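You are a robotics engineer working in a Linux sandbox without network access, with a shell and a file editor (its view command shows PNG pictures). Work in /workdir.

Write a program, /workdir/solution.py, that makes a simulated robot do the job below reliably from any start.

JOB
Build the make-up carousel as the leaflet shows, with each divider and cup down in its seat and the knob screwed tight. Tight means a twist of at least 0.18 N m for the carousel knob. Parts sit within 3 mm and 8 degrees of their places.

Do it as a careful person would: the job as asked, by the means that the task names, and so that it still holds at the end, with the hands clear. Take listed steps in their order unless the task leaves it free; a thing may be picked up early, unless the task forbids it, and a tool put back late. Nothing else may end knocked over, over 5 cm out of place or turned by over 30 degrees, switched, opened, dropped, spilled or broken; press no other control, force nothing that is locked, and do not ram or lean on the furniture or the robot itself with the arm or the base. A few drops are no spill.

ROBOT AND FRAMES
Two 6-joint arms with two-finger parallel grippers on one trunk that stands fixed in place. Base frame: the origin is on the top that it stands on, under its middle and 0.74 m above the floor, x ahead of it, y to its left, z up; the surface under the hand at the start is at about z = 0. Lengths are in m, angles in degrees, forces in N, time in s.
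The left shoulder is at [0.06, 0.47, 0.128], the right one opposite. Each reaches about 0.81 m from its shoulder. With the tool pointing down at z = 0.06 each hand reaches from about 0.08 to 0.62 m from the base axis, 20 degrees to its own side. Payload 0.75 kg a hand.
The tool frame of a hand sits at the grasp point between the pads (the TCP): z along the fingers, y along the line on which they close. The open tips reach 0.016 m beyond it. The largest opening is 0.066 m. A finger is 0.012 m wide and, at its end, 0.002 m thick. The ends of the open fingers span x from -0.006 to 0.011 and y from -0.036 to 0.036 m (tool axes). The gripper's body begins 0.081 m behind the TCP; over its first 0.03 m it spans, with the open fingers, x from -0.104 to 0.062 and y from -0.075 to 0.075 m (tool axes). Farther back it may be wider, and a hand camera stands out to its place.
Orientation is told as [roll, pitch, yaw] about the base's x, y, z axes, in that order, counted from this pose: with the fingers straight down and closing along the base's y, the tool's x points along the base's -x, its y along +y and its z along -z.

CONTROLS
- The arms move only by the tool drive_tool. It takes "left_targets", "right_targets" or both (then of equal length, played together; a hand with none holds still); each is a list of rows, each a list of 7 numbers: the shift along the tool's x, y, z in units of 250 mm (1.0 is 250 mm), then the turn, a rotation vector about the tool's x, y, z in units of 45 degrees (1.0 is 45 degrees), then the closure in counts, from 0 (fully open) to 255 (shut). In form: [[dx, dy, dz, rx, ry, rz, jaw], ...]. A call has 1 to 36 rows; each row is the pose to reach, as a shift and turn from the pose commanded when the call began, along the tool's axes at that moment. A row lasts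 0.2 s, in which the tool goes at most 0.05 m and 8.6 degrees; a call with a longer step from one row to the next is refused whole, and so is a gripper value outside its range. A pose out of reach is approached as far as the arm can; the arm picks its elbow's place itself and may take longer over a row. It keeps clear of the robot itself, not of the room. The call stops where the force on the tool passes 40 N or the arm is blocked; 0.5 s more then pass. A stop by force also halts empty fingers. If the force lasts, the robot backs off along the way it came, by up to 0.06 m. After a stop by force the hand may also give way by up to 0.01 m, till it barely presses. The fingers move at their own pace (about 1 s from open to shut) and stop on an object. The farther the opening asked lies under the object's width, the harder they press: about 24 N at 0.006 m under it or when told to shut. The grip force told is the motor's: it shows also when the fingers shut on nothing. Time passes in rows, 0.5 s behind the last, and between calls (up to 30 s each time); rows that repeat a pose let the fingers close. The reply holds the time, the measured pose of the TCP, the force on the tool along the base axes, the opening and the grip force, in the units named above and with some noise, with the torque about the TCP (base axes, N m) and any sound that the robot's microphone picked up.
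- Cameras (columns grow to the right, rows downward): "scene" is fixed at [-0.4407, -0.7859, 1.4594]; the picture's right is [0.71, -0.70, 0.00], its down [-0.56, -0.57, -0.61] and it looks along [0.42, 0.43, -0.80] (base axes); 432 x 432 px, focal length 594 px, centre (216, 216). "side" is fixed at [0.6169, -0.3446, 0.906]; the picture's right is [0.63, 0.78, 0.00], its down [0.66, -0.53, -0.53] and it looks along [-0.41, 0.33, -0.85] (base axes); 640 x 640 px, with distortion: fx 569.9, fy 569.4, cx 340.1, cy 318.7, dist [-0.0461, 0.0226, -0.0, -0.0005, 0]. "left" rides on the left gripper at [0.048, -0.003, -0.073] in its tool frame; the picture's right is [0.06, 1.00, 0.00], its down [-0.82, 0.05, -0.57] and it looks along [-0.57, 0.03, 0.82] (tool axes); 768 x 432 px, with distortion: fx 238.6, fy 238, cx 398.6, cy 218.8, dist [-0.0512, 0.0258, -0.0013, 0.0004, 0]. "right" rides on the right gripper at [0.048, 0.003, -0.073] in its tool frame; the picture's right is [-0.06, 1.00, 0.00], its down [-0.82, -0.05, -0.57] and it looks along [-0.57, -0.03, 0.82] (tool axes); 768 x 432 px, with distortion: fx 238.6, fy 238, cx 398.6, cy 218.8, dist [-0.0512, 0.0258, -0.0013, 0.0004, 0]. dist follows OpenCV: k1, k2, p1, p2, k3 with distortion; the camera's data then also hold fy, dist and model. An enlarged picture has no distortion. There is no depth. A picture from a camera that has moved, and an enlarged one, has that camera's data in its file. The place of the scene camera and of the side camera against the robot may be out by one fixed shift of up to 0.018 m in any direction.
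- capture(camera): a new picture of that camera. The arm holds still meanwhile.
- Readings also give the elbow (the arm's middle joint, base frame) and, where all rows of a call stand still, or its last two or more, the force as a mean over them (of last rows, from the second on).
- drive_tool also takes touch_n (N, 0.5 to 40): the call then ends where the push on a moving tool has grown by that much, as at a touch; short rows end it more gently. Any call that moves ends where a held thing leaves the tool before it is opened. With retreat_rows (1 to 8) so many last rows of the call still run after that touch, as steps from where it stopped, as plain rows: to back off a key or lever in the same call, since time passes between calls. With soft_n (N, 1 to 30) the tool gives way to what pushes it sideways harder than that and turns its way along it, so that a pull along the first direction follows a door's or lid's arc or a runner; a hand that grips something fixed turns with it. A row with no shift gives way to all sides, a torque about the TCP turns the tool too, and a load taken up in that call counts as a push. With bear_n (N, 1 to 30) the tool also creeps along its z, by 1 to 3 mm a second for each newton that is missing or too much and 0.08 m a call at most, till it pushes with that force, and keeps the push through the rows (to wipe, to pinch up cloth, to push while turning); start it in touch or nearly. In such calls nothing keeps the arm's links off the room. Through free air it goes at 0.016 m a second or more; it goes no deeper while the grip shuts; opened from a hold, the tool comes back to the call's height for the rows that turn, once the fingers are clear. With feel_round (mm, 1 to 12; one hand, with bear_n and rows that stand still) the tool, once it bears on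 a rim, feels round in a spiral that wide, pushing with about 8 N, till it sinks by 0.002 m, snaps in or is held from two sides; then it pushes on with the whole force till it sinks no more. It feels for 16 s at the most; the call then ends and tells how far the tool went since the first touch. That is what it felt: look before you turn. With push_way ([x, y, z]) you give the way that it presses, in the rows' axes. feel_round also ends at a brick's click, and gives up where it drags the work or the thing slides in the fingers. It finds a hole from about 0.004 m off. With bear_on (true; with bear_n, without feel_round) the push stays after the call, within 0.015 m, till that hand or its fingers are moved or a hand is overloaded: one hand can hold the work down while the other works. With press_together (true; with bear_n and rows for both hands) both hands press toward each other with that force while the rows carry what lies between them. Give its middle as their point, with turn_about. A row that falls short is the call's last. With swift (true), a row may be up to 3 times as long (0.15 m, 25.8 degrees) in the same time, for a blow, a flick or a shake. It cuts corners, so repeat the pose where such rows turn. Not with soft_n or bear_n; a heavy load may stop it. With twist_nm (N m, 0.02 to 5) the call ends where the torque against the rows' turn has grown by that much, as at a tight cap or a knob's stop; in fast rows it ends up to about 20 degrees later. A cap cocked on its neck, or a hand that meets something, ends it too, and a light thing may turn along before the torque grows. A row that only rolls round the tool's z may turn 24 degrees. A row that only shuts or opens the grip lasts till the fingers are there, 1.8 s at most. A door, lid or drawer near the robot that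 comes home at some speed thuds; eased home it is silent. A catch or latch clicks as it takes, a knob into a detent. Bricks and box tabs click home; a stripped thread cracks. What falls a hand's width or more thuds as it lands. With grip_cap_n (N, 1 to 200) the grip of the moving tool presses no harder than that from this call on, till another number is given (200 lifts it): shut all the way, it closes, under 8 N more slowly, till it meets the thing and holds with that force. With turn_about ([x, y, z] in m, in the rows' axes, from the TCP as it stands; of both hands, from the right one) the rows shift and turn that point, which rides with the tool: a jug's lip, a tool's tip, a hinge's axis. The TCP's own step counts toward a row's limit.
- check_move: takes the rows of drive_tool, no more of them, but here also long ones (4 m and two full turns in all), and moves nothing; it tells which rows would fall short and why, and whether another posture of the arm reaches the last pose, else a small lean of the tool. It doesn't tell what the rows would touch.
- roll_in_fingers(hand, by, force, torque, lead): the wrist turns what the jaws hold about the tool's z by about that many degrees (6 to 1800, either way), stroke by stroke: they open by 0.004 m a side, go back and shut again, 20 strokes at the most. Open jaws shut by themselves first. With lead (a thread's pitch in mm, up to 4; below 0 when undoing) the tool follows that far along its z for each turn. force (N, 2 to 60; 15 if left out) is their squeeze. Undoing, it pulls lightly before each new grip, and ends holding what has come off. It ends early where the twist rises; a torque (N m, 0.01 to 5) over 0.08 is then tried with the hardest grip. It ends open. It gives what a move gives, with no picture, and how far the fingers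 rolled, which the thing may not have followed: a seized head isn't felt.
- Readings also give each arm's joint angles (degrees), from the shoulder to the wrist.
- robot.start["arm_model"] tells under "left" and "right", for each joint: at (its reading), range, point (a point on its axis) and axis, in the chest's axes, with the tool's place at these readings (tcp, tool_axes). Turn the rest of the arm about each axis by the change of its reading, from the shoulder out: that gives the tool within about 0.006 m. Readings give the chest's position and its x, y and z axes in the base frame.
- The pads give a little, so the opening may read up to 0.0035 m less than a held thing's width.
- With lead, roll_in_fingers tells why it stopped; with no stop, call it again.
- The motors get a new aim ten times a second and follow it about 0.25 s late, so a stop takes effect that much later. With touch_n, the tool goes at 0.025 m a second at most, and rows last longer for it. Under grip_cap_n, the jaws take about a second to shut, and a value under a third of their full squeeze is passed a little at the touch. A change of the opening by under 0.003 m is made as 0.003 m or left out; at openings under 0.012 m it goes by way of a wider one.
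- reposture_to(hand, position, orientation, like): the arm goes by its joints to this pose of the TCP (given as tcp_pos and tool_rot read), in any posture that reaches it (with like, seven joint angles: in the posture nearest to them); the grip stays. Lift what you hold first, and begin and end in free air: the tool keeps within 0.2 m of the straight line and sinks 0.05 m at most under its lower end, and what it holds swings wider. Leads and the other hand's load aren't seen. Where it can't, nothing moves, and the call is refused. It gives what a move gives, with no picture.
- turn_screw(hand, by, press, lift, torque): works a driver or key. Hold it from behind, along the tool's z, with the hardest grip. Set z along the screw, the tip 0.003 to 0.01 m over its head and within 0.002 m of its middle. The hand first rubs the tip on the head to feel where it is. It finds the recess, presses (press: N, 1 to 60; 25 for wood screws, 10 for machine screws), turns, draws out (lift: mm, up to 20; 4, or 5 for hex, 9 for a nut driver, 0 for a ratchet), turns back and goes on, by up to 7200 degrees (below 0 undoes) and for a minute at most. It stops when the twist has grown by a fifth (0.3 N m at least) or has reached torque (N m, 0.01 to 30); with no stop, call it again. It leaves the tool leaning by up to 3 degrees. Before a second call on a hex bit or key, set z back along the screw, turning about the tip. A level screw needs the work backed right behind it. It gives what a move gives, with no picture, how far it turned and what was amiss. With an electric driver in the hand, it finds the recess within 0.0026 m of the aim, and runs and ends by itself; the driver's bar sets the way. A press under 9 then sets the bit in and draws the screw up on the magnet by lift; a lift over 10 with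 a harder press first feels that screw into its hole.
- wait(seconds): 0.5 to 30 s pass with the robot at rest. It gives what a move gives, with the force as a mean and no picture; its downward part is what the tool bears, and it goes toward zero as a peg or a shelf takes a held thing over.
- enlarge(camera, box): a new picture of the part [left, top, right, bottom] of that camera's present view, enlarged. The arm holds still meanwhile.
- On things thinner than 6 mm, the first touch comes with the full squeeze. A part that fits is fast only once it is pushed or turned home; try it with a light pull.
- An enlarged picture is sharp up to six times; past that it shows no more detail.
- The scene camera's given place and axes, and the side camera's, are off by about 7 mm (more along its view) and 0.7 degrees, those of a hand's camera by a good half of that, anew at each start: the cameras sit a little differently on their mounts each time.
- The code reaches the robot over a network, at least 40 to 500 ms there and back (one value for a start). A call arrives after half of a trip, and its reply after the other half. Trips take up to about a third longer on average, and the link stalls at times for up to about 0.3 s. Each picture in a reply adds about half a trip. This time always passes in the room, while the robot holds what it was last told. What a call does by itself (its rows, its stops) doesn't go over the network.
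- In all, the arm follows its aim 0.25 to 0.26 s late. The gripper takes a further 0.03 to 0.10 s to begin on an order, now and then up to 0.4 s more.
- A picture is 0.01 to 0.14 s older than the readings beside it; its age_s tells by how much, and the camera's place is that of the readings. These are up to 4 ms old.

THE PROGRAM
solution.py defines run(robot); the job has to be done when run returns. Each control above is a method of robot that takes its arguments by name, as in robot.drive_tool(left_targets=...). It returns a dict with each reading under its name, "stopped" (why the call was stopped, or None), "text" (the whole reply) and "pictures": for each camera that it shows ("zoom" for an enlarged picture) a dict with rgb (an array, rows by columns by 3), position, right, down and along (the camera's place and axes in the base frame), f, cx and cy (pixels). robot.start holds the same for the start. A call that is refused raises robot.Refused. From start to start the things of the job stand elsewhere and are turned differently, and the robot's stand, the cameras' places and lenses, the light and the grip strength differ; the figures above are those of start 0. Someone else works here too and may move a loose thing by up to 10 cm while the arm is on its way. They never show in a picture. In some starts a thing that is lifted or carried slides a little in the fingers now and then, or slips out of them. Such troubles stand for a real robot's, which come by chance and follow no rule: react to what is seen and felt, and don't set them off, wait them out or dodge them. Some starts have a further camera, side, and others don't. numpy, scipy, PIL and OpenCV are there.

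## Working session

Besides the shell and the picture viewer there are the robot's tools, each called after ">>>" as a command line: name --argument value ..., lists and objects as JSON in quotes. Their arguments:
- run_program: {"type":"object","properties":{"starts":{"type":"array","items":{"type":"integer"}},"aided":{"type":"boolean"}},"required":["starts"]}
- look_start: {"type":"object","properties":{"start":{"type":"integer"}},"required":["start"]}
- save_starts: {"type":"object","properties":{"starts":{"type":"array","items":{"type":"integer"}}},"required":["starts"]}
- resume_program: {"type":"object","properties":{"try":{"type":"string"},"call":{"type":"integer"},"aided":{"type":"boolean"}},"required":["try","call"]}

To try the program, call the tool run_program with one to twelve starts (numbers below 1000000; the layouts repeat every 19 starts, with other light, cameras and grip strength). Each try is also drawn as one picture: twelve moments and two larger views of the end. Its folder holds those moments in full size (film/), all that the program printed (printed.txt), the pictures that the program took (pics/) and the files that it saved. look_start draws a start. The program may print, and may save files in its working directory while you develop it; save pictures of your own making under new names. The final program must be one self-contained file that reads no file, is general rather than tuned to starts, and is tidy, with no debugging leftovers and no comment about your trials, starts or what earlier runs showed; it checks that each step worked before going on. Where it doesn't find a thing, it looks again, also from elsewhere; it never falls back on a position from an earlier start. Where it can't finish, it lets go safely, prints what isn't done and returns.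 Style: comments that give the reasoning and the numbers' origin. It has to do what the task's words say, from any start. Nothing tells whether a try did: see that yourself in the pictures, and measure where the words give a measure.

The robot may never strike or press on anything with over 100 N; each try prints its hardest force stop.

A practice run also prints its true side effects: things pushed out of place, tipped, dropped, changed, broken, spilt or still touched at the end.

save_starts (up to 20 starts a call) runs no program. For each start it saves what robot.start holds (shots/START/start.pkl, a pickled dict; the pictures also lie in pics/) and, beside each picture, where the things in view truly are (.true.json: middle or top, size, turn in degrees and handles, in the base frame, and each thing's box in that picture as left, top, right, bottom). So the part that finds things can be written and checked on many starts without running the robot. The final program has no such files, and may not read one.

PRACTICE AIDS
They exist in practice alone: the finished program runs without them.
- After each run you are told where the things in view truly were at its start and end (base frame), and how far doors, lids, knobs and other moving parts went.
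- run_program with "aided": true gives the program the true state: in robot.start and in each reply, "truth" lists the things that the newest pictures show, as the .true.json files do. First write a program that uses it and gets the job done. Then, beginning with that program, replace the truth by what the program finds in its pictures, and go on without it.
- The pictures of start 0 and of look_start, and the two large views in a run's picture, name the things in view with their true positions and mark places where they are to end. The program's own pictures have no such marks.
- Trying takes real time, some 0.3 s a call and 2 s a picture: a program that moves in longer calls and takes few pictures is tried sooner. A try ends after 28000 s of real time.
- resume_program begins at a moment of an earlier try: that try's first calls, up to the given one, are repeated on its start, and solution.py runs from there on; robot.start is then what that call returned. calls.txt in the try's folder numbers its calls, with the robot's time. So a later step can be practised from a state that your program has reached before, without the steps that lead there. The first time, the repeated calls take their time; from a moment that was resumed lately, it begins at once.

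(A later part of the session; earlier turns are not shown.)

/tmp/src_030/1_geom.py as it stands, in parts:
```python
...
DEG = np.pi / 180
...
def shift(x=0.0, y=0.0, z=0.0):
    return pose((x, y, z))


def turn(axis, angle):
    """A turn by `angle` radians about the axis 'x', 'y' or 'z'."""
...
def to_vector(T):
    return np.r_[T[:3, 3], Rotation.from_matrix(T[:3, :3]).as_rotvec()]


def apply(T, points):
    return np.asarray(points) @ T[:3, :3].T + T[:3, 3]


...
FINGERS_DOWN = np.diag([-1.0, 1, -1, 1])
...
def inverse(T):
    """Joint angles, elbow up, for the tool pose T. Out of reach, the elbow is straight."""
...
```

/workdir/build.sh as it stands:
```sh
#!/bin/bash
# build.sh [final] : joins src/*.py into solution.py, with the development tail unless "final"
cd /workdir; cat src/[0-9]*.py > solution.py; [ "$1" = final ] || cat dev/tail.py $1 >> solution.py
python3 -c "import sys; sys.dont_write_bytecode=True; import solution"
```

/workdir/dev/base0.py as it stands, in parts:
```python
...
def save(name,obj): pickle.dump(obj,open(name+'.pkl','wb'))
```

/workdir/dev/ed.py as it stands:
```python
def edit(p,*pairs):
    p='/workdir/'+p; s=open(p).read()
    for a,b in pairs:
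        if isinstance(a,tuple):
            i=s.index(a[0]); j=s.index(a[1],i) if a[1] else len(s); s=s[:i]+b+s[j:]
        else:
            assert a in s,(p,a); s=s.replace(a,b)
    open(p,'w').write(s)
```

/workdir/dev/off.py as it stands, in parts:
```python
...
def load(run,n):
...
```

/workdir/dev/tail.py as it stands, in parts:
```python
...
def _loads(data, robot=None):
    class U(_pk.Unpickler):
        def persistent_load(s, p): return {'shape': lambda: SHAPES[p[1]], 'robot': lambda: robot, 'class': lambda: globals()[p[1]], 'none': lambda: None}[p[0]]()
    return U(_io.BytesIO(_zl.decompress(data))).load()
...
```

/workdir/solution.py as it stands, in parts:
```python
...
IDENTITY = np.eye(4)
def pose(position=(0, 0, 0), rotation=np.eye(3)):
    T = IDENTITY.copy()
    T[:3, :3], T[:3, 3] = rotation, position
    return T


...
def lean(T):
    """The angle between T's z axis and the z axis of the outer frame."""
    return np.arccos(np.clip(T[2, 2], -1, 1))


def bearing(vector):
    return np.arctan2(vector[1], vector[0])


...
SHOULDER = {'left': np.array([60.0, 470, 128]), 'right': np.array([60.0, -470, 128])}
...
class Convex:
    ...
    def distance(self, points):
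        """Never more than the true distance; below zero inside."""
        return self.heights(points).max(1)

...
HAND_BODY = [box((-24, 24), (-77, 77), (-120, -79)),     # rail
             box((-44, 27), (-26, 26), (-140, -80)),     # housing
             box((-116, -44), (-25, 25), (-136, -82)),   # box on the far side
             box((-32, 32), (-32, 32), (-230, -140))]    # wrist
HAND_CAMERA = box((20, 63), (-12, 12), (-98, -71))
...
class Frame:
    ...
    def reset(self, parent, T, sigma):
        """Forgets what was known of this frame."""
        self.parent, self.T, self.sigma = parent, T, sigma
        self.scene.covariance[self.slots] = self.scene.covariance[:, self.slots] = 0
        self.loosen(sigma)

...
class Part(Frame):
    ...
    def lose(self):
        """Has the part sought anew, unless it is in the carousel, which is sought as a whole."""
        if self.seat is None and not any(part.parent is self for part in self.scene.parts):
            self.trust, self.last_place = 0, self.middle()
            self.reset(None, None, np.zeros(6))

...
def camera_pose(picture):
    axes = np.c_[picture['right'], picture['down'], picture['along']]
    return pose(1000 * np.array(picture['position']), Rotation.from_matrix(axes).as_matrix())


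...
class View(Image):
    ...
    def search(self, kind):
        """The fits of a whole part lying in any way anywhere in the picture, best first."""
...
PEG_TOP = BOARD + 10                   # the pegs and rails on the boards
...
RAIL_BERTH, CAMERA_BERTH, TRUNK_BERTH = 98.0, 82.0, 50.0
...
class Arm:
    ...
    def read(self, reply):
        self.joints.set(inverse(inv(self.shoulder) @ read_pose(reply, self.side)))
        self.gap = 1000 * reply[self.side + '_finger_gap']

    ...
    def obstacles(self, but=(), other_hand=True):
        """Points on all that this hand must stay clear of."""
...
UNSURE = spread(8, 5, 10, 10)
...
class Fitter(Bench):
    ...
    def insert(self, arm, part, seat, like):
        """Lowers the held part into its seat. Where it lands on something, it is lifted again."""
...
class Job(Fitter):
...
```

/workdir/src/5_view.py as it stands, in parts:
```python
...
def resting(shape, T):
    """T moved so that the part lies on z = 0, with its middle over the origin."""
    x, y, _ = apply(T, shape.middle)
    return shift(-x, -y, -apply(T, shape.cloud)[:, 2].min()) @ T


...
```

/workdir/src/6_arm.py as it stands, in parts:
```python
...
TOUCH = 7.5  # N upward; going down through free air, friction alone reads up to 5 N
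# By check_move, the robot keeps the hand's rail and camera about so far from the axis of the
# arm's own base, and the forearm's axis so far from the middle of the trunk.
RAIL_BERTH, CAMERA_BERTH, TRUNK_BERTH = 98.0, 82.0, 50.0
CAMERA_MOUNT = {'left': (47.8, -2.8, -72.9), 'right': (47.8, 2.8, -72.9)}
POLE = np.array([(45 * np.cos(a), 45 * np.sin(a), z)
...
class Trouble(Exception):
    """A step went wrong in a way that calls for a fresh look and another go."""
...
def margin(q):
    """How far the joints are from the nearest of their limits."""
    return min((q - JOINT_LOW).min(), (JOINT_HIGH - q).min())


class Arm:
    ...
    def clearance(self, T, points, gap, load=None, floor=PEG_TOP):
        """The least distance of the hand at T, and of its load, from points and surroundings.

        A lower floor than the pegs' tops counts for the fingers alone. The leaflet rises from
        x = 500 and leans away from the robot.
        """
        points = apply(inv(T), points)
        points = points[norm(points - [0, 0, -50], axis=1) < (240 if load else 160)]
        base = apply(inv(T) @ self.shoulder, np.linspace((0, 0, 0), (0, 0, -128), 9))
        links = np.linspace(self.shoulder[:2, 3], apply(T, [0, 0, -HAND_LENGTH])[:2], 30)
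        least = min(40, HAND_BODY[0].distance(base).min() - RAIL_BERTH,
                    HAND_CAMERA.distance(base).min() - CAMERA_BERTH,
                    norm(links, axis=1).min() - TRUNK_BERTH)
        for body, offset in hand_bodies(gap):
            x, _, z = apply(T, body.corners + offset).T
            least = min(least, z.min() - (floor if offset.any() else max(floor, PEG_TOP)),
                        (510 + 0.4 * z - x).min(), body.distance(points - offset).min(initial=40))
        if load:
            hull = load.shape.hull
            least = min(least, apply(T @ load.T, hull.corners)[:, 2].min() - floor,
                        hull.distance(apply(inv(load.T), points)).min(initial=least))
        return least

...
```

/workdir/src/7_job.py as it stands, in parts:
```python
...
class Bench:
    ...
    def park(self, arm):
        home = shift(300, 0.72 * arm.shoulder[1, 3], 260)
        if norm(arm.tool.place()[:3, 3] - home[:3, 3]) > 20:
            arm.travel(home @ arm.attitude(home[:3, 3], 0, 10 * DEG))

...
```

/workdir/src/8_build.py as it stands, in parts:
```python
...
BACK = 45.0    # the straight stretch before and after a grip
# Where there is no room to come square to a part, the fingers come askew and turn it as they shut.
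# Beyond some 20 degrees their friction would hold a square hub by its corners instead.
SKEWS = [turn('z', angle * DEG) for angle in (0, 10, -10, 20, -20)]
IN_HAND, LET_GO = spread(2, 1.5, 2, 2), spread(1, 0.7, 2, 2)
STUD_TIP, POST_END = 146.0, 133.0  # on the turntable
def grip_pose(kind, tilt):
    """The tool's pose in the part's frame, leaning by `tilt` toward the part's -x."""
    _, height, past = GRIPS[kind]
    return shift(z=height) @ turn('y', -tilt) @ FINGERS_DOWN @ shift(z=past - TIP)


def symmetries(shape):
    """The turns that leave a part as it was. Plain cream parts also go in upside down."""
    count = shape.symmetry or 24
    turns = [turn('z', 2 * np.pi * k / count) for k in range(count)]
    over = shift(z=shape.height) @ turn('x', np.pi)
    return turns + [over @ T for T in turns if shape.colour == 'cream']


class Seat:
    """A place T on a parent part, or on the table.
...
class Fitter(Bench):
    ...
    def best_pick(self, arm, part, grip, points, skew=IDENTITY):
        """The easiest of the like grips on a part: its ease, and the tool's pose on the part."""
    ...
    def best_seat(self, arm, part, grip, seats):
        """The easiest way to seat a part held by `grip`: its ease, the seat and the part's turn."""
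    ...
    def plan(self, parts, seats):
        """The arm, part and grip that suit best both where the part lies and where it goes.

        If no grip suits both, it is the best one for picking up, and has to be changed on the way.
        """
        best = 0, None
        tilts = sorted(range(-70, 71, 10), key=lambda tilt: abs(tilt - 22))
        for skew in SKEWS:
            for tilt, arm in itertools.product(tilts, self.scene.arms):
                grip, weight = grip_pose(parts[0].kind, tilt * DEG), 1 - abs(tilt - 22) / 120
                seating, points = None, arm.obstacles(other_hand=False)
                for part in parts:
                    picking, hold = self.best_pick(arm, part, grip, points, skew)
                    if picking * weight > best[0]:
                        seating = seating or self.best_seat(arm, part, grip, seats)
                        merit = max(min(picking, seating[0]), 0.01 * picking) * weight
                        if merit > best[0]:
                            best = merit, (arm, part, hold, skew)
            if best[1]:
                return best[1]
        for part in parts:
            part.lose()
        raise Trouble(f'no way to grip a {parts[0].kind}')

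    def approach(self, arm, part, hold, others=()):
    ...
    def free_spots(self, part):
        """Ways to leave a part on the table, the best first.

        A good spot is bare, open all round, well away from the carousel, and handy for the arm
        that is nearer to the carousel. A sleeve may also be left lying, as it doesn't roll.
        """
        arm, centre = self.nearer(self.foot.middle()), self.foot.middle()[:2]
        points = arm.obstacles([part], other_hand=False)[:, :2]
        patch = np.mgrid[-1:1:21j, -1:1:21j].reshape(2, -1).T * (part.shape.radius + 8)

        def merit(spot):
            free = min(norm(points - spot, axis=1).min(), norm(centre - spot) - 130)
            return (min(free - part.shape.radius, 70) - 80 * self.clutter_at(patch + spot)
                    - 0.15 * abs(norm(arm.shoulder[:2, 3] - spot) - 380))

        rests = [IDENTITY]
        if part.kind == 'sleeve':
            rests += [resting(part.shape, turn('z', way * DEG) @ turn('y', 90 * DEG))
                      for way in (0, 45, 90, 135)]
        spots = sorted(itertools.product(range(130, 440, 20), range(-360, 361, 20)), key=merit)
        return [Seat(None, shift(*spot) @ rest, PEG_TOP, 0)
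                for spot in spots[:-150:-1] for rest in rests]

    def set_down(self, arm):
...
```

View /workdir/pics/o.png

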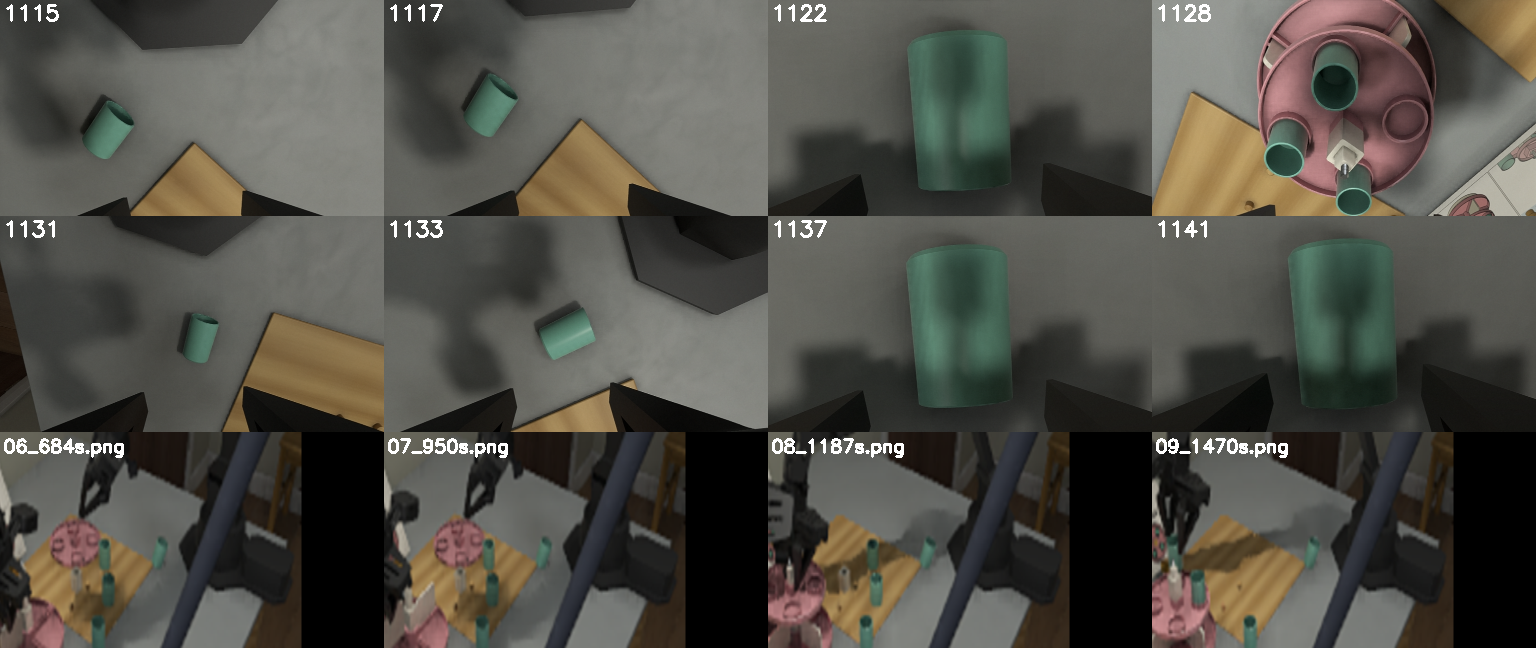

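```bash
cd /workdir; cat > /tmp/k.py <<'E'
import sys; sys.path.insert(0,'/workdir'); sys.dont_write_bytecode=True
import numpy as np, json, glob, os, pickle
from solution import *
np.set_printoptions(precision=2,suppress=True,linewidth=200)
st=pickle.load(open('/workdir/shots/0/start.pkl','rb'))
class R: start=st
job=Job(R()); arm=job.right
d='/workdir/runs/053_start218/pics/'
out=[]
for n in sorted(int(os.path.basename(f).split('_')[0]) for f in glob.glob(d+'*_zoom.png')):
    if n<1120: continue
    j=json.load(open(d+f'{n}_zoom.json'))
    if j['position'][2]>.16: continue
    T=camera_pose(j)@inv(arm.mount); q=inverse(inv(arm.shoulder)@T)
    G=T@shift(z=22 if j['position'][2]<.14 else 45)
    def parts(T):
        base=apply(inv(T)@arm.shoulder,np.linspace((0,0,0),(0,0,-128),9))
        return np.array([b.distance(base).min() for b in HAND_BODY+[HAND_CAMERA]])
    print(n,T[:3,3],'x',T[:3,0],'z',T[:3,2],'q',q/DEG,'goal q',inverse(inv(arm.shoulder)@G)/DEG,parts(G))
    out.append(T)
np.save('/tmp/T.npy',out)
E
python3 /tmp/k.py; sed -n 1,40p dev/x_trunk.py; grep -n "def forward" -B12 -A45 src/1_geom.py src/3_filter.py | cut -d- -f3- | head -80
```

```text
1122 [ 218.66 -388.5    72.01] x [0.92 0.13 0.37] z [ 0.39 -0.38 -0.84] q [  62.92  -10.35  139.58  -34.75   66.23 -101.16] goal q [ 55.06  -3.51 144.11 -41.87  53.87 -98.09] [111.52  91.52  49.19 103.52 155.52]
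1137 [ 218.29 -389.91   71.  ] x [0.92 0.12 0.38] z [ 0.39 -0.38 -0.84] q [  62.82  -10.73  140.07  -34.89   65.83 -100.6 ] goal q [ 54.86  -3.72 144.56 -42.18  53.35 -97.42] [109.5  89.5  47.6 101.5 153.5]
1141 [ 221.61 -400.7    47.4 ] x [0.92 0.13 0.36] z [ 0.38 -0.38 -0.84] q [ 59.66  -7.61 143.59 -37.55  59.13 -99.24] goal q [ 55.67  -3.63 145.6  -41.79  52.84 -97.06] [104.52  84.52  43.85  96.52 148.52]
1155 [ 215.43 -392.31   67.04] x [0.92 0.12 0.36] z [ 0.38 -0.39 -0.84] q [  62.92  -10.04  140.52  -34.47   65.71 -100.31] goal q [ 55.    -2.93 145.04 -41.93  53.19 -96.98] [106.55  86.55  45.04  98.55 150.55]
1159 [ 221.8  -399.74   48.09] x [0.92 0.13 0.36] z [ 0.38 -0.38 -0.84] q [ 59.87  -7.27 143.22 -37.45  59.56 -99.23] goal q [ 55.92  -3.37 145.25 -41.61  53.32 -97.11] [105.36  85.36  44.36  97.36 149.36]
1172 [ 215.96 -391.98   68.24] x [0.92 0.12 0.37] z [ 0.39 -0.38 -0.84] q [  62.95  -10.71  140.67  -34.67   65.55 -100.63] goal q [ 54.94  -3.53 145.17 -42.15  52.95 -97.31] [107.23  87.23  44.73  99.23 151.23]
1176 [ 221.93 -400.16   47.6 ] x [0.92 0.13 0.37] z [ 0.39 -0.38 -0.84] q [ 59.93  -7.5  143.57 -37.8   59.19 -98.64] goal q [ 55.92  -3.53 145.57 -42.06  52.92 -96.45] [104.1   84.1   44.86  96.1  148.1 ]
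1190 [ 214.69 -392.22   67.91] x [0.92 0.12 0.36] z [ 0.38 -0.39 -0.84] q [  63.13  -10.54  140.62  -34.36   65.84 -100.79] goal q [ 55.18  -3.43 145.17 -41.77  53.26 -97.53] [106.75  86.75  43.76  98.75 150.75]
1194 [ 222.26 -400.89   47.02] x [0.92 0.12 0.37] z [ 0.39 -0.39 -0.84] q [ 59.74  -7.1  143.48 -37.85  59.26 -98.62] goal q [ 55.75  -3.14 145.49 -42.12  53.02 -96.41] [104.45  84.45  44.64  96.45 148.45]
1207 [ 214.49 -392.09   67.3 ] x [0.92 0.12 0.37] z [ 0.39 -0.38 -0.84] q [ 63.44 -10.55 140.84 -34.62  65.65 -99.68] goal q [ 55.42  -3.36 145.36 -42.16  53.04 -96.33] [104.81  84.81  45.64  96.81 148.81]
1211 [ 222.19 -400.12   48.23] x [0.92 0.13 0.36] z [ 0.38 -0.39 -0.84] q [ 59.9   -7.05 143.15 -37.61  59.75 -99.06] goal q [ 55.94  -3.18 145.18 -41.78  53.54 -96.94] [105.63  85.63  44.13  97.63 149.63]
1225 [ 214.81 -390.54   68.45] x [0.92 0.12 0.37] z [ 0.39 -0.38 -0.84] q [  63.56  -10.4   140.44  -34.48   65.94 -100.21] goal q [ 55.61  -3.35 144.99 -41.86  53.41 -96.98] [106.55  86.55  45.39  98.55 150.55]
1229 [ 221.88 -399.81   47.23] x [0.92 0.12 0.37] z [ 0.39 -0.38 -0.84] q [ 60.03  -7.14 143.42 -37.77  59.29 -98.47] goal q [ 56.04  -3.19 145.43 -42.02  53.05 -96.27] [104.15  84.15  45.46  96.15 148.15]
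1242 [ 214.61 -392.96   67.4 ] x [0.92 0.12 0.37] z [ 0.39 -0.38 -0.84] q [  63.33  -10.68  140.95  -34.69   65.68 -100.01] goal q [ 55.26  -3.47 145.46 -42.26  53.04 -96.66] [105.26  85.26  44.13  97.26 149.26]
1246 [ 222.16 -399.43   46.4 ] x [0.92 0.12 0.37] z [ 0.39 -0.38 -0.84] q [ 59.97  -6.9  143.43 -37.85  59.02 -98.33] goal q [ 55.99  -2.92 145.42 -42.14  52.79 -96.08] [104.15  84.15  46.15  96.15 148.15]
1260 [ 214.17 -392.47   67.71] x [0.92 0.12 0.36] z [ 0.38 -0.39 -0.84] q [  63.36  -10.47  140.69  -34.4    65.96 -100.32] goal q [ 55.38  -3.38 145.25 -41.84  53.38 -97.06] [105.77  85.77  43.94  97.77 149.77]
1264 [ 223.31 -400.65   47.08] x [0.92 0.13 0.37] z [ 0.39 -0.38 -0.84] q [ 59.32  -7.3  143.5  -37.93  58.85 -99.15] goal q [ 55.33  -3.3  145.48 -42.22  52.6  -96.91] [105.61  85.61  44.31  97.61 149.61]
def _run(robot):
    job = Job(robot); out = []; rng = np.random.default_rng(1)
    job.park(job.left); job.park(job.right)
    for k in range(260):
        arm = job.right if k % 4 else job.left; sg = 1 if arm is job.right else -1
        while True:
            q = np.array([0, rng.uniform(10, 75), rng.uniform(20, 110), rng.uniform(-100, 100), rng.uniform(15, 115), rng.uniform(-160, 160)]) * DEG
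            T = arm.shoulder @ forward(q); w = apply(T, [0, 0, -HAND_LENGTH])
            if 15 < T[2, 3] < 280 and T[2, 2] < -0.2 and w[0] > 60 + 330: break
        qs = [np.r_[sg * a * DEG, q[1:]] for a in np.arange(70, 106, 1)]
        rows = [(to_vector(inv(arm.command) @ arm.shoulder @ forward(x)) / np.repeat([250, 45 * DEG], 3)).tolist() + [0] for x in qs]
        try: r = robot.r.check_move(**{arm.side + '_targets': rows})
        except robot.Refused as e: r = {'text': str(e)}
        out.append((arm.side, qs, r['text']))
    _pk.dump(out, open('body.pkl', 'wb')); print(out[0][2], out[7][2])

def joint_frames(q):
    """The frame of each joint, from the shoulder, for the joint angles q."""
    T, frames = IDENTITY, []
    for axis, angle, length in zip(JOINT_AXES, q, (0, 0, UPPER_ARM, FOREARM, 0, 0)):
        link = turn(axis, angle)
        link[2, 3] = length
        T = T @ link
        frames.append(T)
    return frames


src/1_geom.py:92:def forward(q):
    """The tool's pose, from the shoulder."""
    return joint_frames(q)[-1] @ shift(z=HAND_LENGTH)


def inverse(T):
    """Joint angles, elbow up, for the tool pose T. Out of reach, the elbow is straight."""
    wrist = T[:3, 3] - T[:3, 2] * HAND_LENGTH
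    cosine = (wrist @ wrist - UPPER_ARM**2 - FOREARM**2) / (2 * UPPER_ARM * FOREARM)
    waist, elbow = bearing(wrist), np.arccos(np.clip(cosine, -1, 1))
    shoulder = (np.arctan2(norm(wrist[:2]), wrist[2])
                - np.arctan2(FOREARM * np.sin(elbow), UPPER_ARM + FOREARM * np.cos(elbow)))
    M = (turn('z', waist) @ turn('y', shoulder + elbow)).T[:3, :3] @ T[:3, :3]
    return np.array([waist, shoulder, elbow, np.arctan2(M[1, 2], M[0, 2]),
                     np.arccos(np.clip(M[2, 2], -1, 1)), np.arctan2(M[2, 1], -M[2, 0])])
```

```bash
cd /workdir; cat > dev/x_base.py <<'E'
def _run(robot):
    job = Job(robot); out = []; rng = np.random.default_rng(1)
    job.park(job.left); job.park(job.right)
    poses = [np.array(T) for T in _POSES]
    for k in range(330):
        arm = job.right if k % 4 or k < 2 else job.left; sg = 1 if arm is job.right else -1
        if k < 2:
            Ts = [poses[k] @ shift(z=z) for z in np.arange(-30, 42, 2)]
        else:
            while True:
                az = sg * rng.uniform(-10, 70) * DEG; z = rng.uniform(8, 60) if k % 3 else rng.uniform(60, 200)
                R = turn('z', az + rng.uniform(-np.pi, np.pi)) @ turn('y', rng.uniform(0, 40) * DEG) @ turn('z', rng.uniform(-np.pi, np.pi)) @ FINGERS_DOWN
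                Ts = [shift(*(arm.shoulder[:2, 3] + r * np.array([np.cos(az), np.sin(az)])), z) @ R for r in np.arange(300, 120, -5)]
                qs = [inverse(inv(arm.shoulder) @ T) for T in Ts]
                n = next((i for i, q in enumerate(qs) if margin(q) < 0), len(qs))
                if n > 16: Ts = Ts[:n]; break
        rows = [(to_vector(inv(arm.command) @ T) / np.repeat([250, 45 * DEG], 3)).tolist() + [60] for T in Ts]
        try: r = robot.r.check_move(**{arm.side + '_targets': rows})
        except robot.Refused as e: r = {'text': str(e)}
        out.append((arm.side, Ts, r['text']))
    _pk.dump(out, open('base.pkl', 'wb')); print(out[0][2][:700], '\n', out[7][2][:700])
E
python3 -c "
import numpy as np; T=np.load('/tmp/T.npy'); print('_POSES =', [T[2].tolist(), T[-1].tolist()])" >> dev/x_base.py; ./build.sh dev/x_base.py
```

```text
(no output)
```

>>> run_program --starts '[218]' --aided true

```text
start 218: the program ran to its end; ended at 35 s after 332 calls; force stops 0; side effects: none; picture: runs/054_start218/film.png
truly, at the start (base frame, m): carousel foot middle [0.322, 0.03, 0.026], turned -90.0 degrees; glide ring middle [0.256, 0.142, 0.011], turned -98.0 degrees; turntable tray middle [0.377, 0.267, 0.079], turned -87.0 degrees; carousel divider middle [0.217, 0.369, 0.035], turned 3.0 degrees; carousel divider middle [0.22, 0.319, 0.035], turned 3.0 degrees; carousel divider middle [0.222, 0.269, 0.035], turned 3.0 degrees; carousel divider middle [0.225, 0.219, 0.035], turned 3.0 degrees; carousel sleeve middle [0.156, -0.187, 0.011], turned 85.0 degrees; cup tray middle [0.408, -0.257, 0.016], turned -90.0 degrees; brush cup middle [0.195, -0.074, 0.029], turned -46.0 degrees; brush cup middle [0.236, -0.176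, 0.029], turned -128.0 degrees; brush cup middle [0.302, -0.253, 0.029], turned -95.0 degrees; brush cup middle [0.182, -0.347, 0.026], turned 49.0 degrees; carousel sleeve middle [0.326, -0.157, 0.023], turned -6.0 degrees; ring dish middle [0.445, 0.01, 0.008], turned 76.0 degrees; carousel knob middle [0.483, -0.087, 0.022], turned -2.0 degrees
truly, at the end (base frame, m): carousel foot middle [0.322, 0.03, 0.026], turned -90.0 degrees; glide ring middle [0.256, 0.142, 0.011], turned -98.0 degrees; turntable tray middle [0.377, 0.267, 0.079], turned -87.0 degrees; carousel divider middle [0.217, 0.369, 0.035], turned 3.0 degrees; carousel divider middle [0.22, 0.319, 0.035], turned 3.0 degrees; carousel divider middle [0.222, 0.269, 0.035], turned 3.0 degrees; carousel divider middle [0.225, 0.219, 0.035], turned 3.0 degrees; carousel sleeve middle [0.156, -0.187, 0.011], turned 85.0 degrees; cup tray middle [0.408, -0.257, 0.016], turned -90.0 degrees; brush cup middle [0.195, -0.074, 0.029], turned -46.0 degrees; brush cup middle [0.236, -0.176, 0.029], turned -128.0 degrees; brush cup middle [0.302, -0.253, 0.029], turned -95.0 degrees; brush cup middle [0.182, -0.347, 0.026], turned 49.0 degrees; carousel sleeve middle [0.326, -0.157, 0.023], turned -6.0 degrees; ring dish middle [0.445, 0.01, 0.008], turned 76.0 degrees; carousel knob middle [0.483, -0.087, 0.022], turned -2.0 degrees
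right hand would fall short: row 20, 21, 22, 23, 24, 25, 26, 27, 28, 29, 30, 31, 32, 33, 34, 35, 36 (row 20: the arm would meet the robot's body; short by 0.004 m and 0.0 degrees; no clear posture reaches the last pose from here; it does with the tool turned by [1.0, 14.0, -6.0] degrees about the base axes) 
 right hand would fall short: row 31, 32, 33, 34, 35, 36 (row 31: the arm would meet the robot's body; short by 0.006 m and 0.0 degrees; no clear posture reaches the last pose from here)
```

```bash
cd /workdir; cat > /tmp/k2.py <<'E'
import sys; sys.path.insert(0,'/workdir'); sys.dont_write_bytecode=True
import numpy as np, pickle, re
from solution import *
out=pickle.load(open('/workdir/runs/054_start218/base.pkl','rb'))
def dist(side,T):
    base=apply(inv(T)@pose(SHOULDER[side]),np.linspace((0,0,0),(0,0,-128),9))
    return np.array([b.distance(base).min() for b in HAND_BODY+[HAND_CAMERA]])
from collections import Counter
why=Counter(); bad=[]; good=[]
for side,Ts,text in out:
    m=re.search(r'fall short: row ([\d, ]+) \(row \d+: ([^;]*)',text)
    rows=[int(x) for x in m[1].split(',')] if m else []
    why[m[2] if m else text[:40]]+=1
    for i,T in enumerate(Ts):
        if i+1 not in rows: good.append(dist(side,T))
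    if rows: bad.append((side,rows[0],dist(side,Ts[rows[0]-1]),Ts[rows[0]-1],m[2]))
print(why); good=np.array(good); print('min good',good.min(0))
miss=[b for b in bad if b[2][0]>RAIL_BERTH+1.5 and b[2][4]>CAMERA_BERTH+1.5]
print(len(bad),len(miss))
for b in sorted(miss,key=lambda b:-b[2][2])[:40]: print(b[0],b[1],b[2].round(),b[3][:3,3].round(),'x',b[3][:3,0].round(2),b[4][:22])
print(np.percentile(good[:,2],[0,.1,.5,1,2,5]))
E
python3 /tmp/k2.py
```

```text
Counter({"the arm would meet the robot's body": 219, 'every row is in reach': 87, 'joint 6 at its end (1 is at the shoulder)': 24})
min good [34.95 49.31 19.06 59.75 35.62]
243 47
left 29 [128. 125. 196. 127.  89.] [217. 441.  12.] x [-0.9   0.4   0.16] the arm would meet the
right 25 [128. 125. 196. 120.  89.] [ 164. -323.   20.] x [-0.26 -0.95 -0.14] the arm would meet the
right 23 [126. 123. 194. 118.  87.] [ 249. -489.   18.] x [-0.95  0.08 -0.29] the arm would meet the
right 1 [229. 219. 189. 251. 253.] [ 253. -240.   23.] x [ 0.7   0.36 -0.61] joint 6 at its end (1 
left 1 [278. 258. 186. 270. 322.] [276. 262. 192.] x [ 0.75 -0.66  0.04] joint 6 at its end (1 
right 1 [235. 223. 180. 256. 267.] [ 276. -262.   16.] x [ 0.69  0.51 -0.51] joint 6 at its end (1 
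right 1 [269. 249. 177. 261. 313.] [ 264. -250.   58.] x [0.73 0.68 0.08] joint 6 at its end (1 
right 1 [263. 244. 174. 257. 307.] [ 260. -247.  166.] x [ 0.83  0.56 -0.02] joint 6 at its end (1 
right 1 [265. 245. 173. 257. 309.] [ 343. -370.   14.] x [0.9  0.43 0.08] joint 6 at its end (1 
right 1 [263. 243. 171. 255. 307.] [ 351. -397.   22.] x [ 0.88  0.47 -0.1 ] joint 6 at its end (1 
left 1 [247. 227. 171. 251. 291.] [354. 408.  61.] x [ 0.9  -0.36 -0.25] joint 6 at its end (1 
right 1 [243. 223. 169. 246. 287.] [ 351. -395.   41.] x [ 0.91  0.23 -0.35] joint 6 at its end (1 
right 28 [100.  97. 168.  92.  84.] [ 144. -328.   29.] x [-0.91 -0.4  -0.1 ] the arm would meet the
left 1 [259. 239. 167. 251. 303.] [204. 207. 119.] x [ 0.74 -0.67  0.  ] joint 6 at its end (1 
right 1 [257. 237. 165. 249. 301.] [ 346. -379.   43.] x [0.88 0.44 0.15] joint 6 at its end (1 
right 1 [255. 235. 163. 247. 299.] [ 346. -381.   36.] x [ 1.   -0.07 -0.03] joint 6 at its end (1 
right 1 [251. 231. 159. 243. 295.] [ 352. -402.   45.] x [0.97 0.14 0.21] joint 6 at its end (1 
right 1 [248. 228. 156. 240. 292.] [ 359. -453.   56.] x [ 0.97 -0.18  0.19] joint 6 at its end (1 
right 23 [103. 154. 155. 148. 168.] [ 221. -369.    8.] x [ 0.61 -0.76  0.24] the arm would meet the
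right 1 [219. 207. 155. 232. 248.] [ 358. -500.   29.] x [ 0.82  0.42 -0.38] joint 6 at its end (1 
right 1 [244. 224. 152. 236. 288.] [ 330. -340.  151.] x [0.71 0.49 0.5 ] joint 6 at its end (1 
right 1 [219. 199. 151. 211. 263.] [ 356. -516.  144.] x [0.89 0.46 0.  ] joint 6 at its end (1 
right 1 [239. 219. 149. 231. 283.] [ 210. -210.   59.] x [ 0.84  0.54 -0.05] joint 6 at its end (1 
left 1 [230. 210. 149. 227. 274.] [356. 517.  19.] x [ 0.92 -0.34 -0.18] joint 6 at its end (1 
right 1 [239. 219. 147. 231. 283.] [ 356. -518.   41.] x [ 0.83 -0.51 -0.21] joint 6 at its end (1 
right 1 [212. 197. 143. 219. 256.] [ 358. -502.   39.] x [ 0.87  0.38 -0.31] joint 6 at its end (1 
right 1 [233. 213. 141. 225. 277.] [ 317. -316.   57.] x [0.96 0.18 0.23] joint 6 at its end (1 
left 1 [212. 192. 138. 213. 256.] [194. 202.  10.] x [ 0.83 -0.47 -0.29] joint 6 at its end (1 
right 32 [105. 129. 130. 166. 133.] [ 199. -428.   42.] x [-0.42  0.91  0.02] the arm would meet the
left 32 [110. 124. 125. 171. 128.] [200. 432.  59.] x [ 0.02 -0.99 -0.12] the arm would meet the
right 1 [214. 194. 122. 206. 258.] [ 360. -454.   26.] x [ 0.91 -0.29  0.3 ] joint 6 at its end (1 
right 36 [114. 115. 117. 175. 106.] [ 173. -417.   90.] x [ 0.8  -0.45 -0.41] the arm would meet the
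right 17 [105.  85.  83.  97. 149.] [ 199. -300.   39.] x [0.83 0.32 0.46] the arm would meet the
left 10 [168. 148.  76. 160. 212.] [273. 330.  27.] x [ 0.81 -0.43  0.4 ] the arm would meet the
right 11 [121. 101.  69. 113. 165.] [ 279. -349.   33.] x [ 0.87 -0.    0.49] the arm would meet the
right 27 [104.  92.  66.  96. 148.] [ 225. -430.   33.] x [0.79 0.55 0.26] the arm would meet the
right 30 [105.  85.  61.  97. 149.] [ 144. -340.   47.] x [0.92 0.4  0.  ] the arm would meet the
right 22 [130. 110.  59. 122. 174.] [ 249. -423.   22.] x [0.85 0.46 0.27] the arm would meet the
right 29 [102.  82.  58.  95. 146.] [ 202. -396.   46.] x [ 0.42  0.91 -0.02] the arm would meet the
right 23 [139. 119.  52. 131. 183.] [ 243. -418.   20.] x [0.86 0.48 0.18] the arm would meet the
[19.06 28.35 44.55 52.58 67.62 89.94]
```

```bash
cd /workdir; cat >> /tmp/k2.py <<'E'
print('-----')
body=[b for b in bad if 'meet' in b[4]]
for B in 0,50,60,66,72,78,82,86:
    ok=lambda d:(d[...,0]>RAIL_BERTH+1.5)&(d[...,4]>CAMERA_BERTH+1.5)&(d[...,2]>B+1.5)
    print(B,'missed',sum(ok(b[2]) for b in body),'of',len(body),'good refused',(~ok(good)).sum(),'of',len(good))
for b in body:
    if b[2][0]>RAIL_BERTH+1.5 and b[2][4]>CAMERA_BERTH+1.5 and b[2][2]<110:
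        T=b[3]; low=apply(T,HAND_BODY[2].corners)[:,2].min(); print(b[2].round(),'box low z',round(low),'tcp z',round(T[2,3]),'q',(inverse(inv(pose(SHOULDER[b[0]]))@T)/DEG).round())
E
python3 /tmp/k2.py | sed -n '/-----/,$p'
```

```text
-----
0 missed 23 of 219 good refused 1487 of 9137
50 missed 16 of 219 good refused 1574 of 9137
60 missed 12 of 219 good refused 1617 of 9137
66 missed 11 of 219 good refused 1650 of 9137
72 missed 10 of 219 good refused 1707 of 9137
78 missed 9 of 219 good refused 1762 of 9137
82 missed 8 of 219 good refused 1802 of 9137
86 missed 8 of 219 good refused 1845 of 9137
[105.  85.  44.  97. 149.] box low z 57 tcp z 41 q [ 58.  -6. 144. -39.  57. -99.]
[106.  86.  44.  98. 150.] box low z 57 tcp z 40 q [ 58.  -6. 144. -39.  57. -98.]
[127. 107.  35. 119. 171.] box low z 79 tcp z 33 q [  17.  -17.  148.  -21.   40. -144.]
[105.  85.  83.  97. 149.] box low z 58 tcp z 39 q [  69.  -13.  147.  -40.   32. -101.]
[101.  84.  36. 106. 136.] box low z 99 tcp z 22 q [ 17.  -1. 140.  10.  61. 142.]
[132. 112.  40. 124. 176.] box low z 84 tcp z 47 q [ 25.  -9. 145.  39.  58. 126.]
[168. 148.  76. 160. 212.] box low z 35 tcp z 27 q [  -7.    5.  140.  -60.   42. -104.]
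[105.  85.  61.  97. 149.] box low z 128 tcp z 47 q [  57.  -17.  143.   -0.   54. -146.]
[101.  81.  22.  93. 145.] box low z 139 tcp z 81 q [ 19. -25. 144.  25.  73. 143.]
[121. 101.  69. 113. 165.] box low z 45 tcp z 33 q [  37.   -8.  147.  -39.   17. -110.]
[100.  80.  45.  92. 144.] box low z 86 tcp z 63 q [  54.  -30.  150.  -21.   40. -128.]
[139. 119.  52. 131. 183.] box low z 70 tcp z 20 q [ -4.  -3. 142.  27.  45. 125.]
[102.  82.  58.  95. 146.] box low z 124 tcp z 46 q [ 39. -19. 144. -12.  52. 161.]
[130. 110.  59. 122. 174.] box low z 40 tcp z 22 q [-21.  11. 136.  39.  61.  98.]
[104.  92.  66.  96. 148.] box low z 54 tcp z 33 q [-22.   6. 138.  33.  65.  97.]
```

```bash
cd /workdir; grep -n "def resting" -A16 src/*.py | cut -d- -f3-; python3 - <<'E'
import sys; sys.path.insert(0,'dev')
from ed import edit
edit('src/6_arm.py',
 ("""# By check_move, the robot keeps the hand's rail and camera about so far from the axis of the
# arm's own base, and the forearm's axis so far from the middle of the trunk.
RAIL_BERTH, CAMERA_BERTH, TRUNK_BERTH = 98.0, 82.0, 50.0
""", """# By check_move, the robot keeps the hand's rail, far box and camera about so far from the axis of
# the arm's own base, and the forearm's axis so far from the middle of the trunk.
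BASE_BERTHS = [(HAND_BODY[0], 98.0), (HAND_BODY[2], 70.0), (HAND_CAMERA, 82.0)]
TRUNK_BERTH = 50.0
"""),
 ("""        least = min(40, HAND_BODY[0].distance(base).min() - RAIL_BERTH,
                    HAND_CAMERA.distance(base).min() - CAMERA_BERTH,
                    norm(links, axis=1).min() - TRUNK_BERTH)
""", """        least = min(40, norm(links, axis=1).min() - TRUNK_BERTH,
                    *(body.distance(base).min() - berth for body, berth in BASE_BERTHS))
"""))
edit('src/8_build.py',
 ("""# Where there is no room to come square to a part, the fingers come askew and turn it as they shut.
# Beyond some 20 degrees their friction would hold a square hub by its corners instead.
SKEWS = [turn('z', angle * DEG) for angle in (0, 10, -10, 20, -20)]
""", ""),
 ("def symmetries(shape):", '''def ways_to_grip():
    """Tilts of the grip and skews of the fingers against the part, weighted, the best first.

    The unusual ones are for tight corners. Fingers that come askew turn the part as they shut, up
    to 20 degrees; beyond that they would hold a square hub by its corners. A part that has fallen
    over may have to be taken square to its axis, or even from its foot end.
    """
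    ways = []
    for tilt, skew in itertools.product(range(-110, 111, 10), (0, 10, -10, 20, -20)):
        weight = max(0.1, 1 - abs(tilt - 22) / 120) * (0.1 if skew or abs(tilt) > 70 else 1)
        ways.append((weight * (1 - abs(skew) / 40), tilt * DEG, turn('z', skew * DEG)))
    return sorted(ways, key=lambda way: -way[0])


def symmetries(shape):'''),
 (("        tilts = sorted(range(-70, 71, 10)", "        raise Trouble(f'no way to grip a {parts[0].kind}')\n"), "@@"))
E
grep -n "@@" -B8 -A6 src/8_build.py
```

```text
src/5_view.py:29:def resting(shape, T):
    """T moved so that the part lies on z = 0, with its middle over the origin."""
    x, y, _ = apply(T, shape.middle)
    return shift(-x, -y, -apply(T, shape.cloud)[:, 2].min()) @ T


@functools.cache
def rest_poses(kind):
    """The ways in which a part may lie: upright, leaning on a board's edge, or fallen over."""
    shape = SHAPES[kind]
    period = 360 // shape.symmetry if shape.symmetry else 1
    attitudes = [(0, 0, yaw) for yaw in range(0, period, 15)]
    if kind not in ('foot', 'divider'):
        attitudes += itertools.product(range(0, 360, 60), [15 if shape.radius < 30 else 8],
                                       range(0, period, 23))
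    fallen = {'sleeve': (180, 90, 68), 'cup': (360, 90), 'knob': (360, 76)}
    span, *tilts = fallen.get(kind, (0,))
115-        return max(options, key=lambda option: option[0])
116-
117-    def plan(self, parts, seats):
118-        """The arm, part and grip that suit best both where the part lies and where it goes.
119-
120-        If no grip suits both, it is the best one for picking up, and has to be changed on the way.
121-        """
122-        best = 0, None
123:@@        raise Trouble(f'no way to grip a {parts[0].kind}')
124-
125-    def approach(self, arm, part, hold, others=()):
126-        """Brings the open fingers in along their length, looking as they go."""
127-        arm.open_to(GRIPS[part.kind][0] + SPARE)
128-        arm.travel(part.place() @ hold @ shift(z=-BACK))
129-        for back in 22, 0:
```

```bash
cd /workdir; sed -n 1,52p src/5_view.py; grep -n "def in_work_area" -A8 src/*.py | cut -d- -f3-
```

```text
# ---------------------------------------------------------------------------
# Following and finding parts in a hand camera's picture
# ---------------------------------------------------------------------------

BOARD = 6.0        # thickness of the boards that most parts stand on
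GOOD_FIT = 0.55    # a right fit has 0.7 to 0.95 of its samples on edges, a wrong one under 0.5
SURE_FIT = 0.68
SURPRISE = 40      # chi-square (6 degrees of freedom) beyond which a part has moved
SHAPE_SLACK, MOVED = spread(0.4, 0.4, 0.3, 0.3), spread(5, 5, 5, 5)
# Fixed random directions, to try a fit from several sides of an uncertain pose.
SCATTER = np.random.default_rng(0).normal(size=(24, 6))


def colour_mask(rgb, colour):
    """Grey, cream and wood lie on one line of hues; pink and green lie off it, gold beyond."""
    level = np.log(rgb + 6)
    yellow = level[..., 1] - level[..., 2]
    red = level[..., 0] - level[..., 1] - yellow / 2
    if colour == 'pink':
        return (red > 0.13) & (yellow < 0.3)
    if colour == 'green':
        return (red < -0.13) & (level[..., 1] > level[..., 0] + 0.05)
    if colour == 'gold':
        return yellow > 0.56
    return (abs(red) < 0.13) & (yellow < (0.25 if colour == 'dark' else 0.36))


def resting(shape, T):
    """T moved so that the part lies on z = 0, with its middle over the origin."""
    x, y, _ = apply(T, shape.middle)
    return shift(-x, -y, -apply(T, shape.cloud)[:, 2].min()) @ T


@functools.cache
def rest_poses(kind):
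    """The ways in which a part may lie: upright, leaning on a board's edge, or fallen over."""
    shape = SHAPES[kind]
    period = 360 // shape.symmetry if shape.symmetry else 1
    attitudes = [(0, 0, yaw) for yaw in range(0, period, 15)]
    if kind not in ('foot', 'divider'):
        attitudes += itertools.product(range(0, 360, 60), [15 if shape.radius < 30 else 8],
                                       range(0, period, 23))
    fallen = {'sleeve': (180, 90, 68), 'cup': (360, 90), 'knob': (360, 76)}
    span, *tilts = fallen.get(kind, (0,))
    attitudes += itertools.product(range(0, span, 18), tilts, [0])
    poses = [turn('z', way * DEG) @ turn('y', tilt * DEG) @ turn('z', yaw * DEG)
             for way, tilt, yaw in attitudes]
    if kind == 'divider':
        poses += [turn('z', yaw * DEG) @ turn('x', 90 * DEG) for yaw in range(0, 180, 15)]
    return [resting(shape, T) for T in poses]

src/5_view.py:54:def in_work_area(shape, points):
    """The stretch of table before the robot and short of the leaflet, which shows parts too.

    The leaflet's white lower edge, at about x = 505, would pass for a cream part.
    """
    far = 488 if shape.colour == 'cream' else 515
    return (points[..., 0] > 0) & (points[..., 0] < far) & (abs(points[..., 1]) < 560)
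```

```bash
cd /workdir; python3 - <<'E'
import sys; sys.path.insert(0,'dev')
from ed import edit
edit('src/5_view.py',
 ("""    fallen = {'sleeve': (180, 90, 68), 'cup': (360, 90), 'knob': (360, 76)}
    span, *tilts = fallen.get(kind, (0,))
    attitudes += itertools.product(range(0, span, 18), tilts, [0])
""", """    span = 180 if shape.colour == 'cream' else 360  # both ends of a cream part are alike
    attitudes += itertools.product(range(0, span, 18), FALLEN.get(kind, ()), [0])
"""),
 ("""

def colour_mask(""", """# How far the axis of a fallen part leans: flat on the table, or with one end on a board.
FALLEN = {'sleeve': (90, 68), 'cup': (90,), 'knob': (76,)}


def colour_mask("""))
edit('src/8_build.py',
 ("@@", """        for (weight, tilt, skew), arm in itertools.product(ways_to_grip(), self.scene.arms):
            if 2 * weight < best[0]:  # no ease can make up for that
                break
            grip = grip_pose(parts[0].kind, tilt)
            seating, points = None, arm.obstacles(other_hand=False)
            for part in parts:
                picking, hold = self.best_pick(arm, part, grip, points, skew)
                if picking * weight > best[0]:
                    seating = seating or self.best_seat(arm, part, grip, seats)
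                    merit = max(min(picking, seating[0]), 0.01 * picking) * weight
                    if merit > best[0]:
                        best = merit, (arm, part, hold, skew)
        if best[1] is None:
            for part in parts:
                part.lose()
    """),
 ("""no way to grip a {parts[0].kind}')
""", """no way to grip a {parts[0].kind}')
        return best[1]
"""),
 ("A sleeve may also be left lying, as it doesn't roll.", "As a last resort, a part is left lying on its side."),
 ("""        rests = [IDENTITY]
        if part.kind == 'sleeve':
            rests += [resting(part.shape, turn('z', way * DEG) @ turn('y', 90 * DEG))
                      for way in (0, 45, 90, 135)]
        spots = sorted(itertools.product(range(130, 440, 20), range(-360, 361, 20)), key=merit)
        return [Seat(None, shift(*spot) @ rest, PEG_TOP, 0)
                for spot in spots[:-150:-1] for rest in rests]
""", """        grid = itertools.product(range(130, 440, 20), range(-360, 361, 20))
        spots = [shift(*spot) for spot in sorted(grid, key=merit, reverse=True)[:150]]
        lying = [resting(part.shape, turn('z', way * DEG) @ turn('y', tilt * DEG))
                 for tilt in FALLEN.get(part.kind, ())[:1] for way in (180, 225, 90, 135)]
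        return [Seat(None, T, PEG_TOP, 0)
                for T in spots + [spot @ rest for spot in spots for rest in lying]]
"""))
E
./build.sh; awk 'length>100' src/*.py; sed -n '/def plan/,/def approach/p' src/8_build.py
cat > /tmp/h5.py <<'E'
import sys; sys.path.insert(0,'/workdir'); sys.dont_write_bytecode=True
import solution as S, numpy as np, itertools, os, time
from solution import *
os.chdir('/tmp')
def load(): return S._loads(open('/workdir/runs/051_start133/s/m1058.pkl','rb').read())[1]
job=load(); part=next(p for p in job.kit['cup'] if not p.seat)
seats=[s for s in job.steps[6][1] if not s.part]
def show(T):
    part.reset(None,T,UNSURE); part.trust=2; t=time.process_time()
    try: arm,_,hold,skew=job.plan([part],seats)
    except Trouble as e: return 'NONE'
    tilt=np.degrees(np.arctan2((inv(hold)[:3,2])[0],-(inv(hold)[:3,2])[2]))
    e=job.best_seat(arm,part,hold,seats)[0]; s=f'{arm.side[0]} tilt {tilt:.0f} skew {bearing(skew[:,0])/DEG:.0f} seat {e:.1f}'
    if e<0:
        sp=next((sp for sp in job.free_spots(part) if job.best_seat(arm,part,hold,[sp])[0]>.5),None)
        if sp is None: return s+' NOWHERE'
        s+=f' -> down {sp.T[:2,3].round()} {lean(sp.T)/DEG:.0f}: '+show(sp.T)
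    return s+f' ({time.process_time()-t:.0f}s)'
for xy in [(238,-414),(170,-380)][int(sys.argv[1])::2]:
  for way in range(0,360,45):
    print(xy,way,show(shift(*xy)@resting(part.shape,turn('z',way*DEG)@turn('y',90*DEG))),flush=True)
E
python3 /tmp/h5.py 0 > /tmp/a & python3 /tmp/h5.py 1 > /tmp/b; wait; cat /tmp/a /tmp/b
```

```text
    def plan(self, parts, seats):
        """The arm, part and grip that suit best both where the part lies and where it goes.

        If no grip suits both, it is the best one for picking up, and has to be changed on the way.
        """
        best = 0, None
        for (weight, tilt, skew), arm in itertools.product(ways_to_grip(), self.scene.arms):
            if 2 * weight < best[0]:  # no ease can make up for that
                break
            grip = grip_pose(parts[0].kind, tilt)
            seating, points = None, arm.obstacles(other_hand=False)
            for part in parts:
                picking, hold = self.best_pick(arm, part, grip, points, skew)
                if picking * weight > best[0]:
                    seating = seating or self.best_seat(arm, part, grip, seats)
                    merit = max(min(picking, seating[0]), 0.01 * picking) * weight
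                    if merit > best[0]:
                        best = merit, (arm, part, hold, skew)
        if best[1] is None:
            for part in parts:
                part.lose()
            raise Trouble(f'no way to grip a {parts[0].kind}')
        return best[1]

    def approach(self, arm, part, hold, others=()):
(238, -414) 0 r tilt 40 skew 0 seat 0.9 (1s)
(238, -414) 45 r tilt 40 skew 0 seat 0.9 (2s)
(238, -414) 90 r tilt 40 skew 0 seat 0.9 (1s)
(238, -414) 135 r tilt -80 skew 10 seat -1.0 -> down [146.  56.] 90: l tilt -80 skew 0 seat 1.5 (3s) (8s)
(238, -414) 180 r tilt -110 skew 0 seat -1.0 -> down [146.  56.] 90: l tilt -80 skew 0 seat 1.5 (3s) (7s)
(238, -414) 225 r tilt -100 skew 0 seat -1.0 -> down [146.  56.] 90: l tilt -80 skew 0 seat 1.5 (3s) (7s)
(238, -414) 270 r tilt 40 skew 0 seat 0.9 (1s)
(238, -414) 315 r tilt 40 skew 0 seat 0.9 (1s)
(170, -380) 0 r tilt 40 skew 0 seat 0.9 (1s)
(170, -380) 45 r tilt 40 skew 0 seat 0.9 (4s)
(170, -380) 90 r tilt 40 skew 0 seat 0.9 (1s)
(170, -380) 135 NONE
(170, -380) 180 NONE
(170, -380) 225 NONE
(170, -380) 270 NONE
(170, -380) 315 NONE
```

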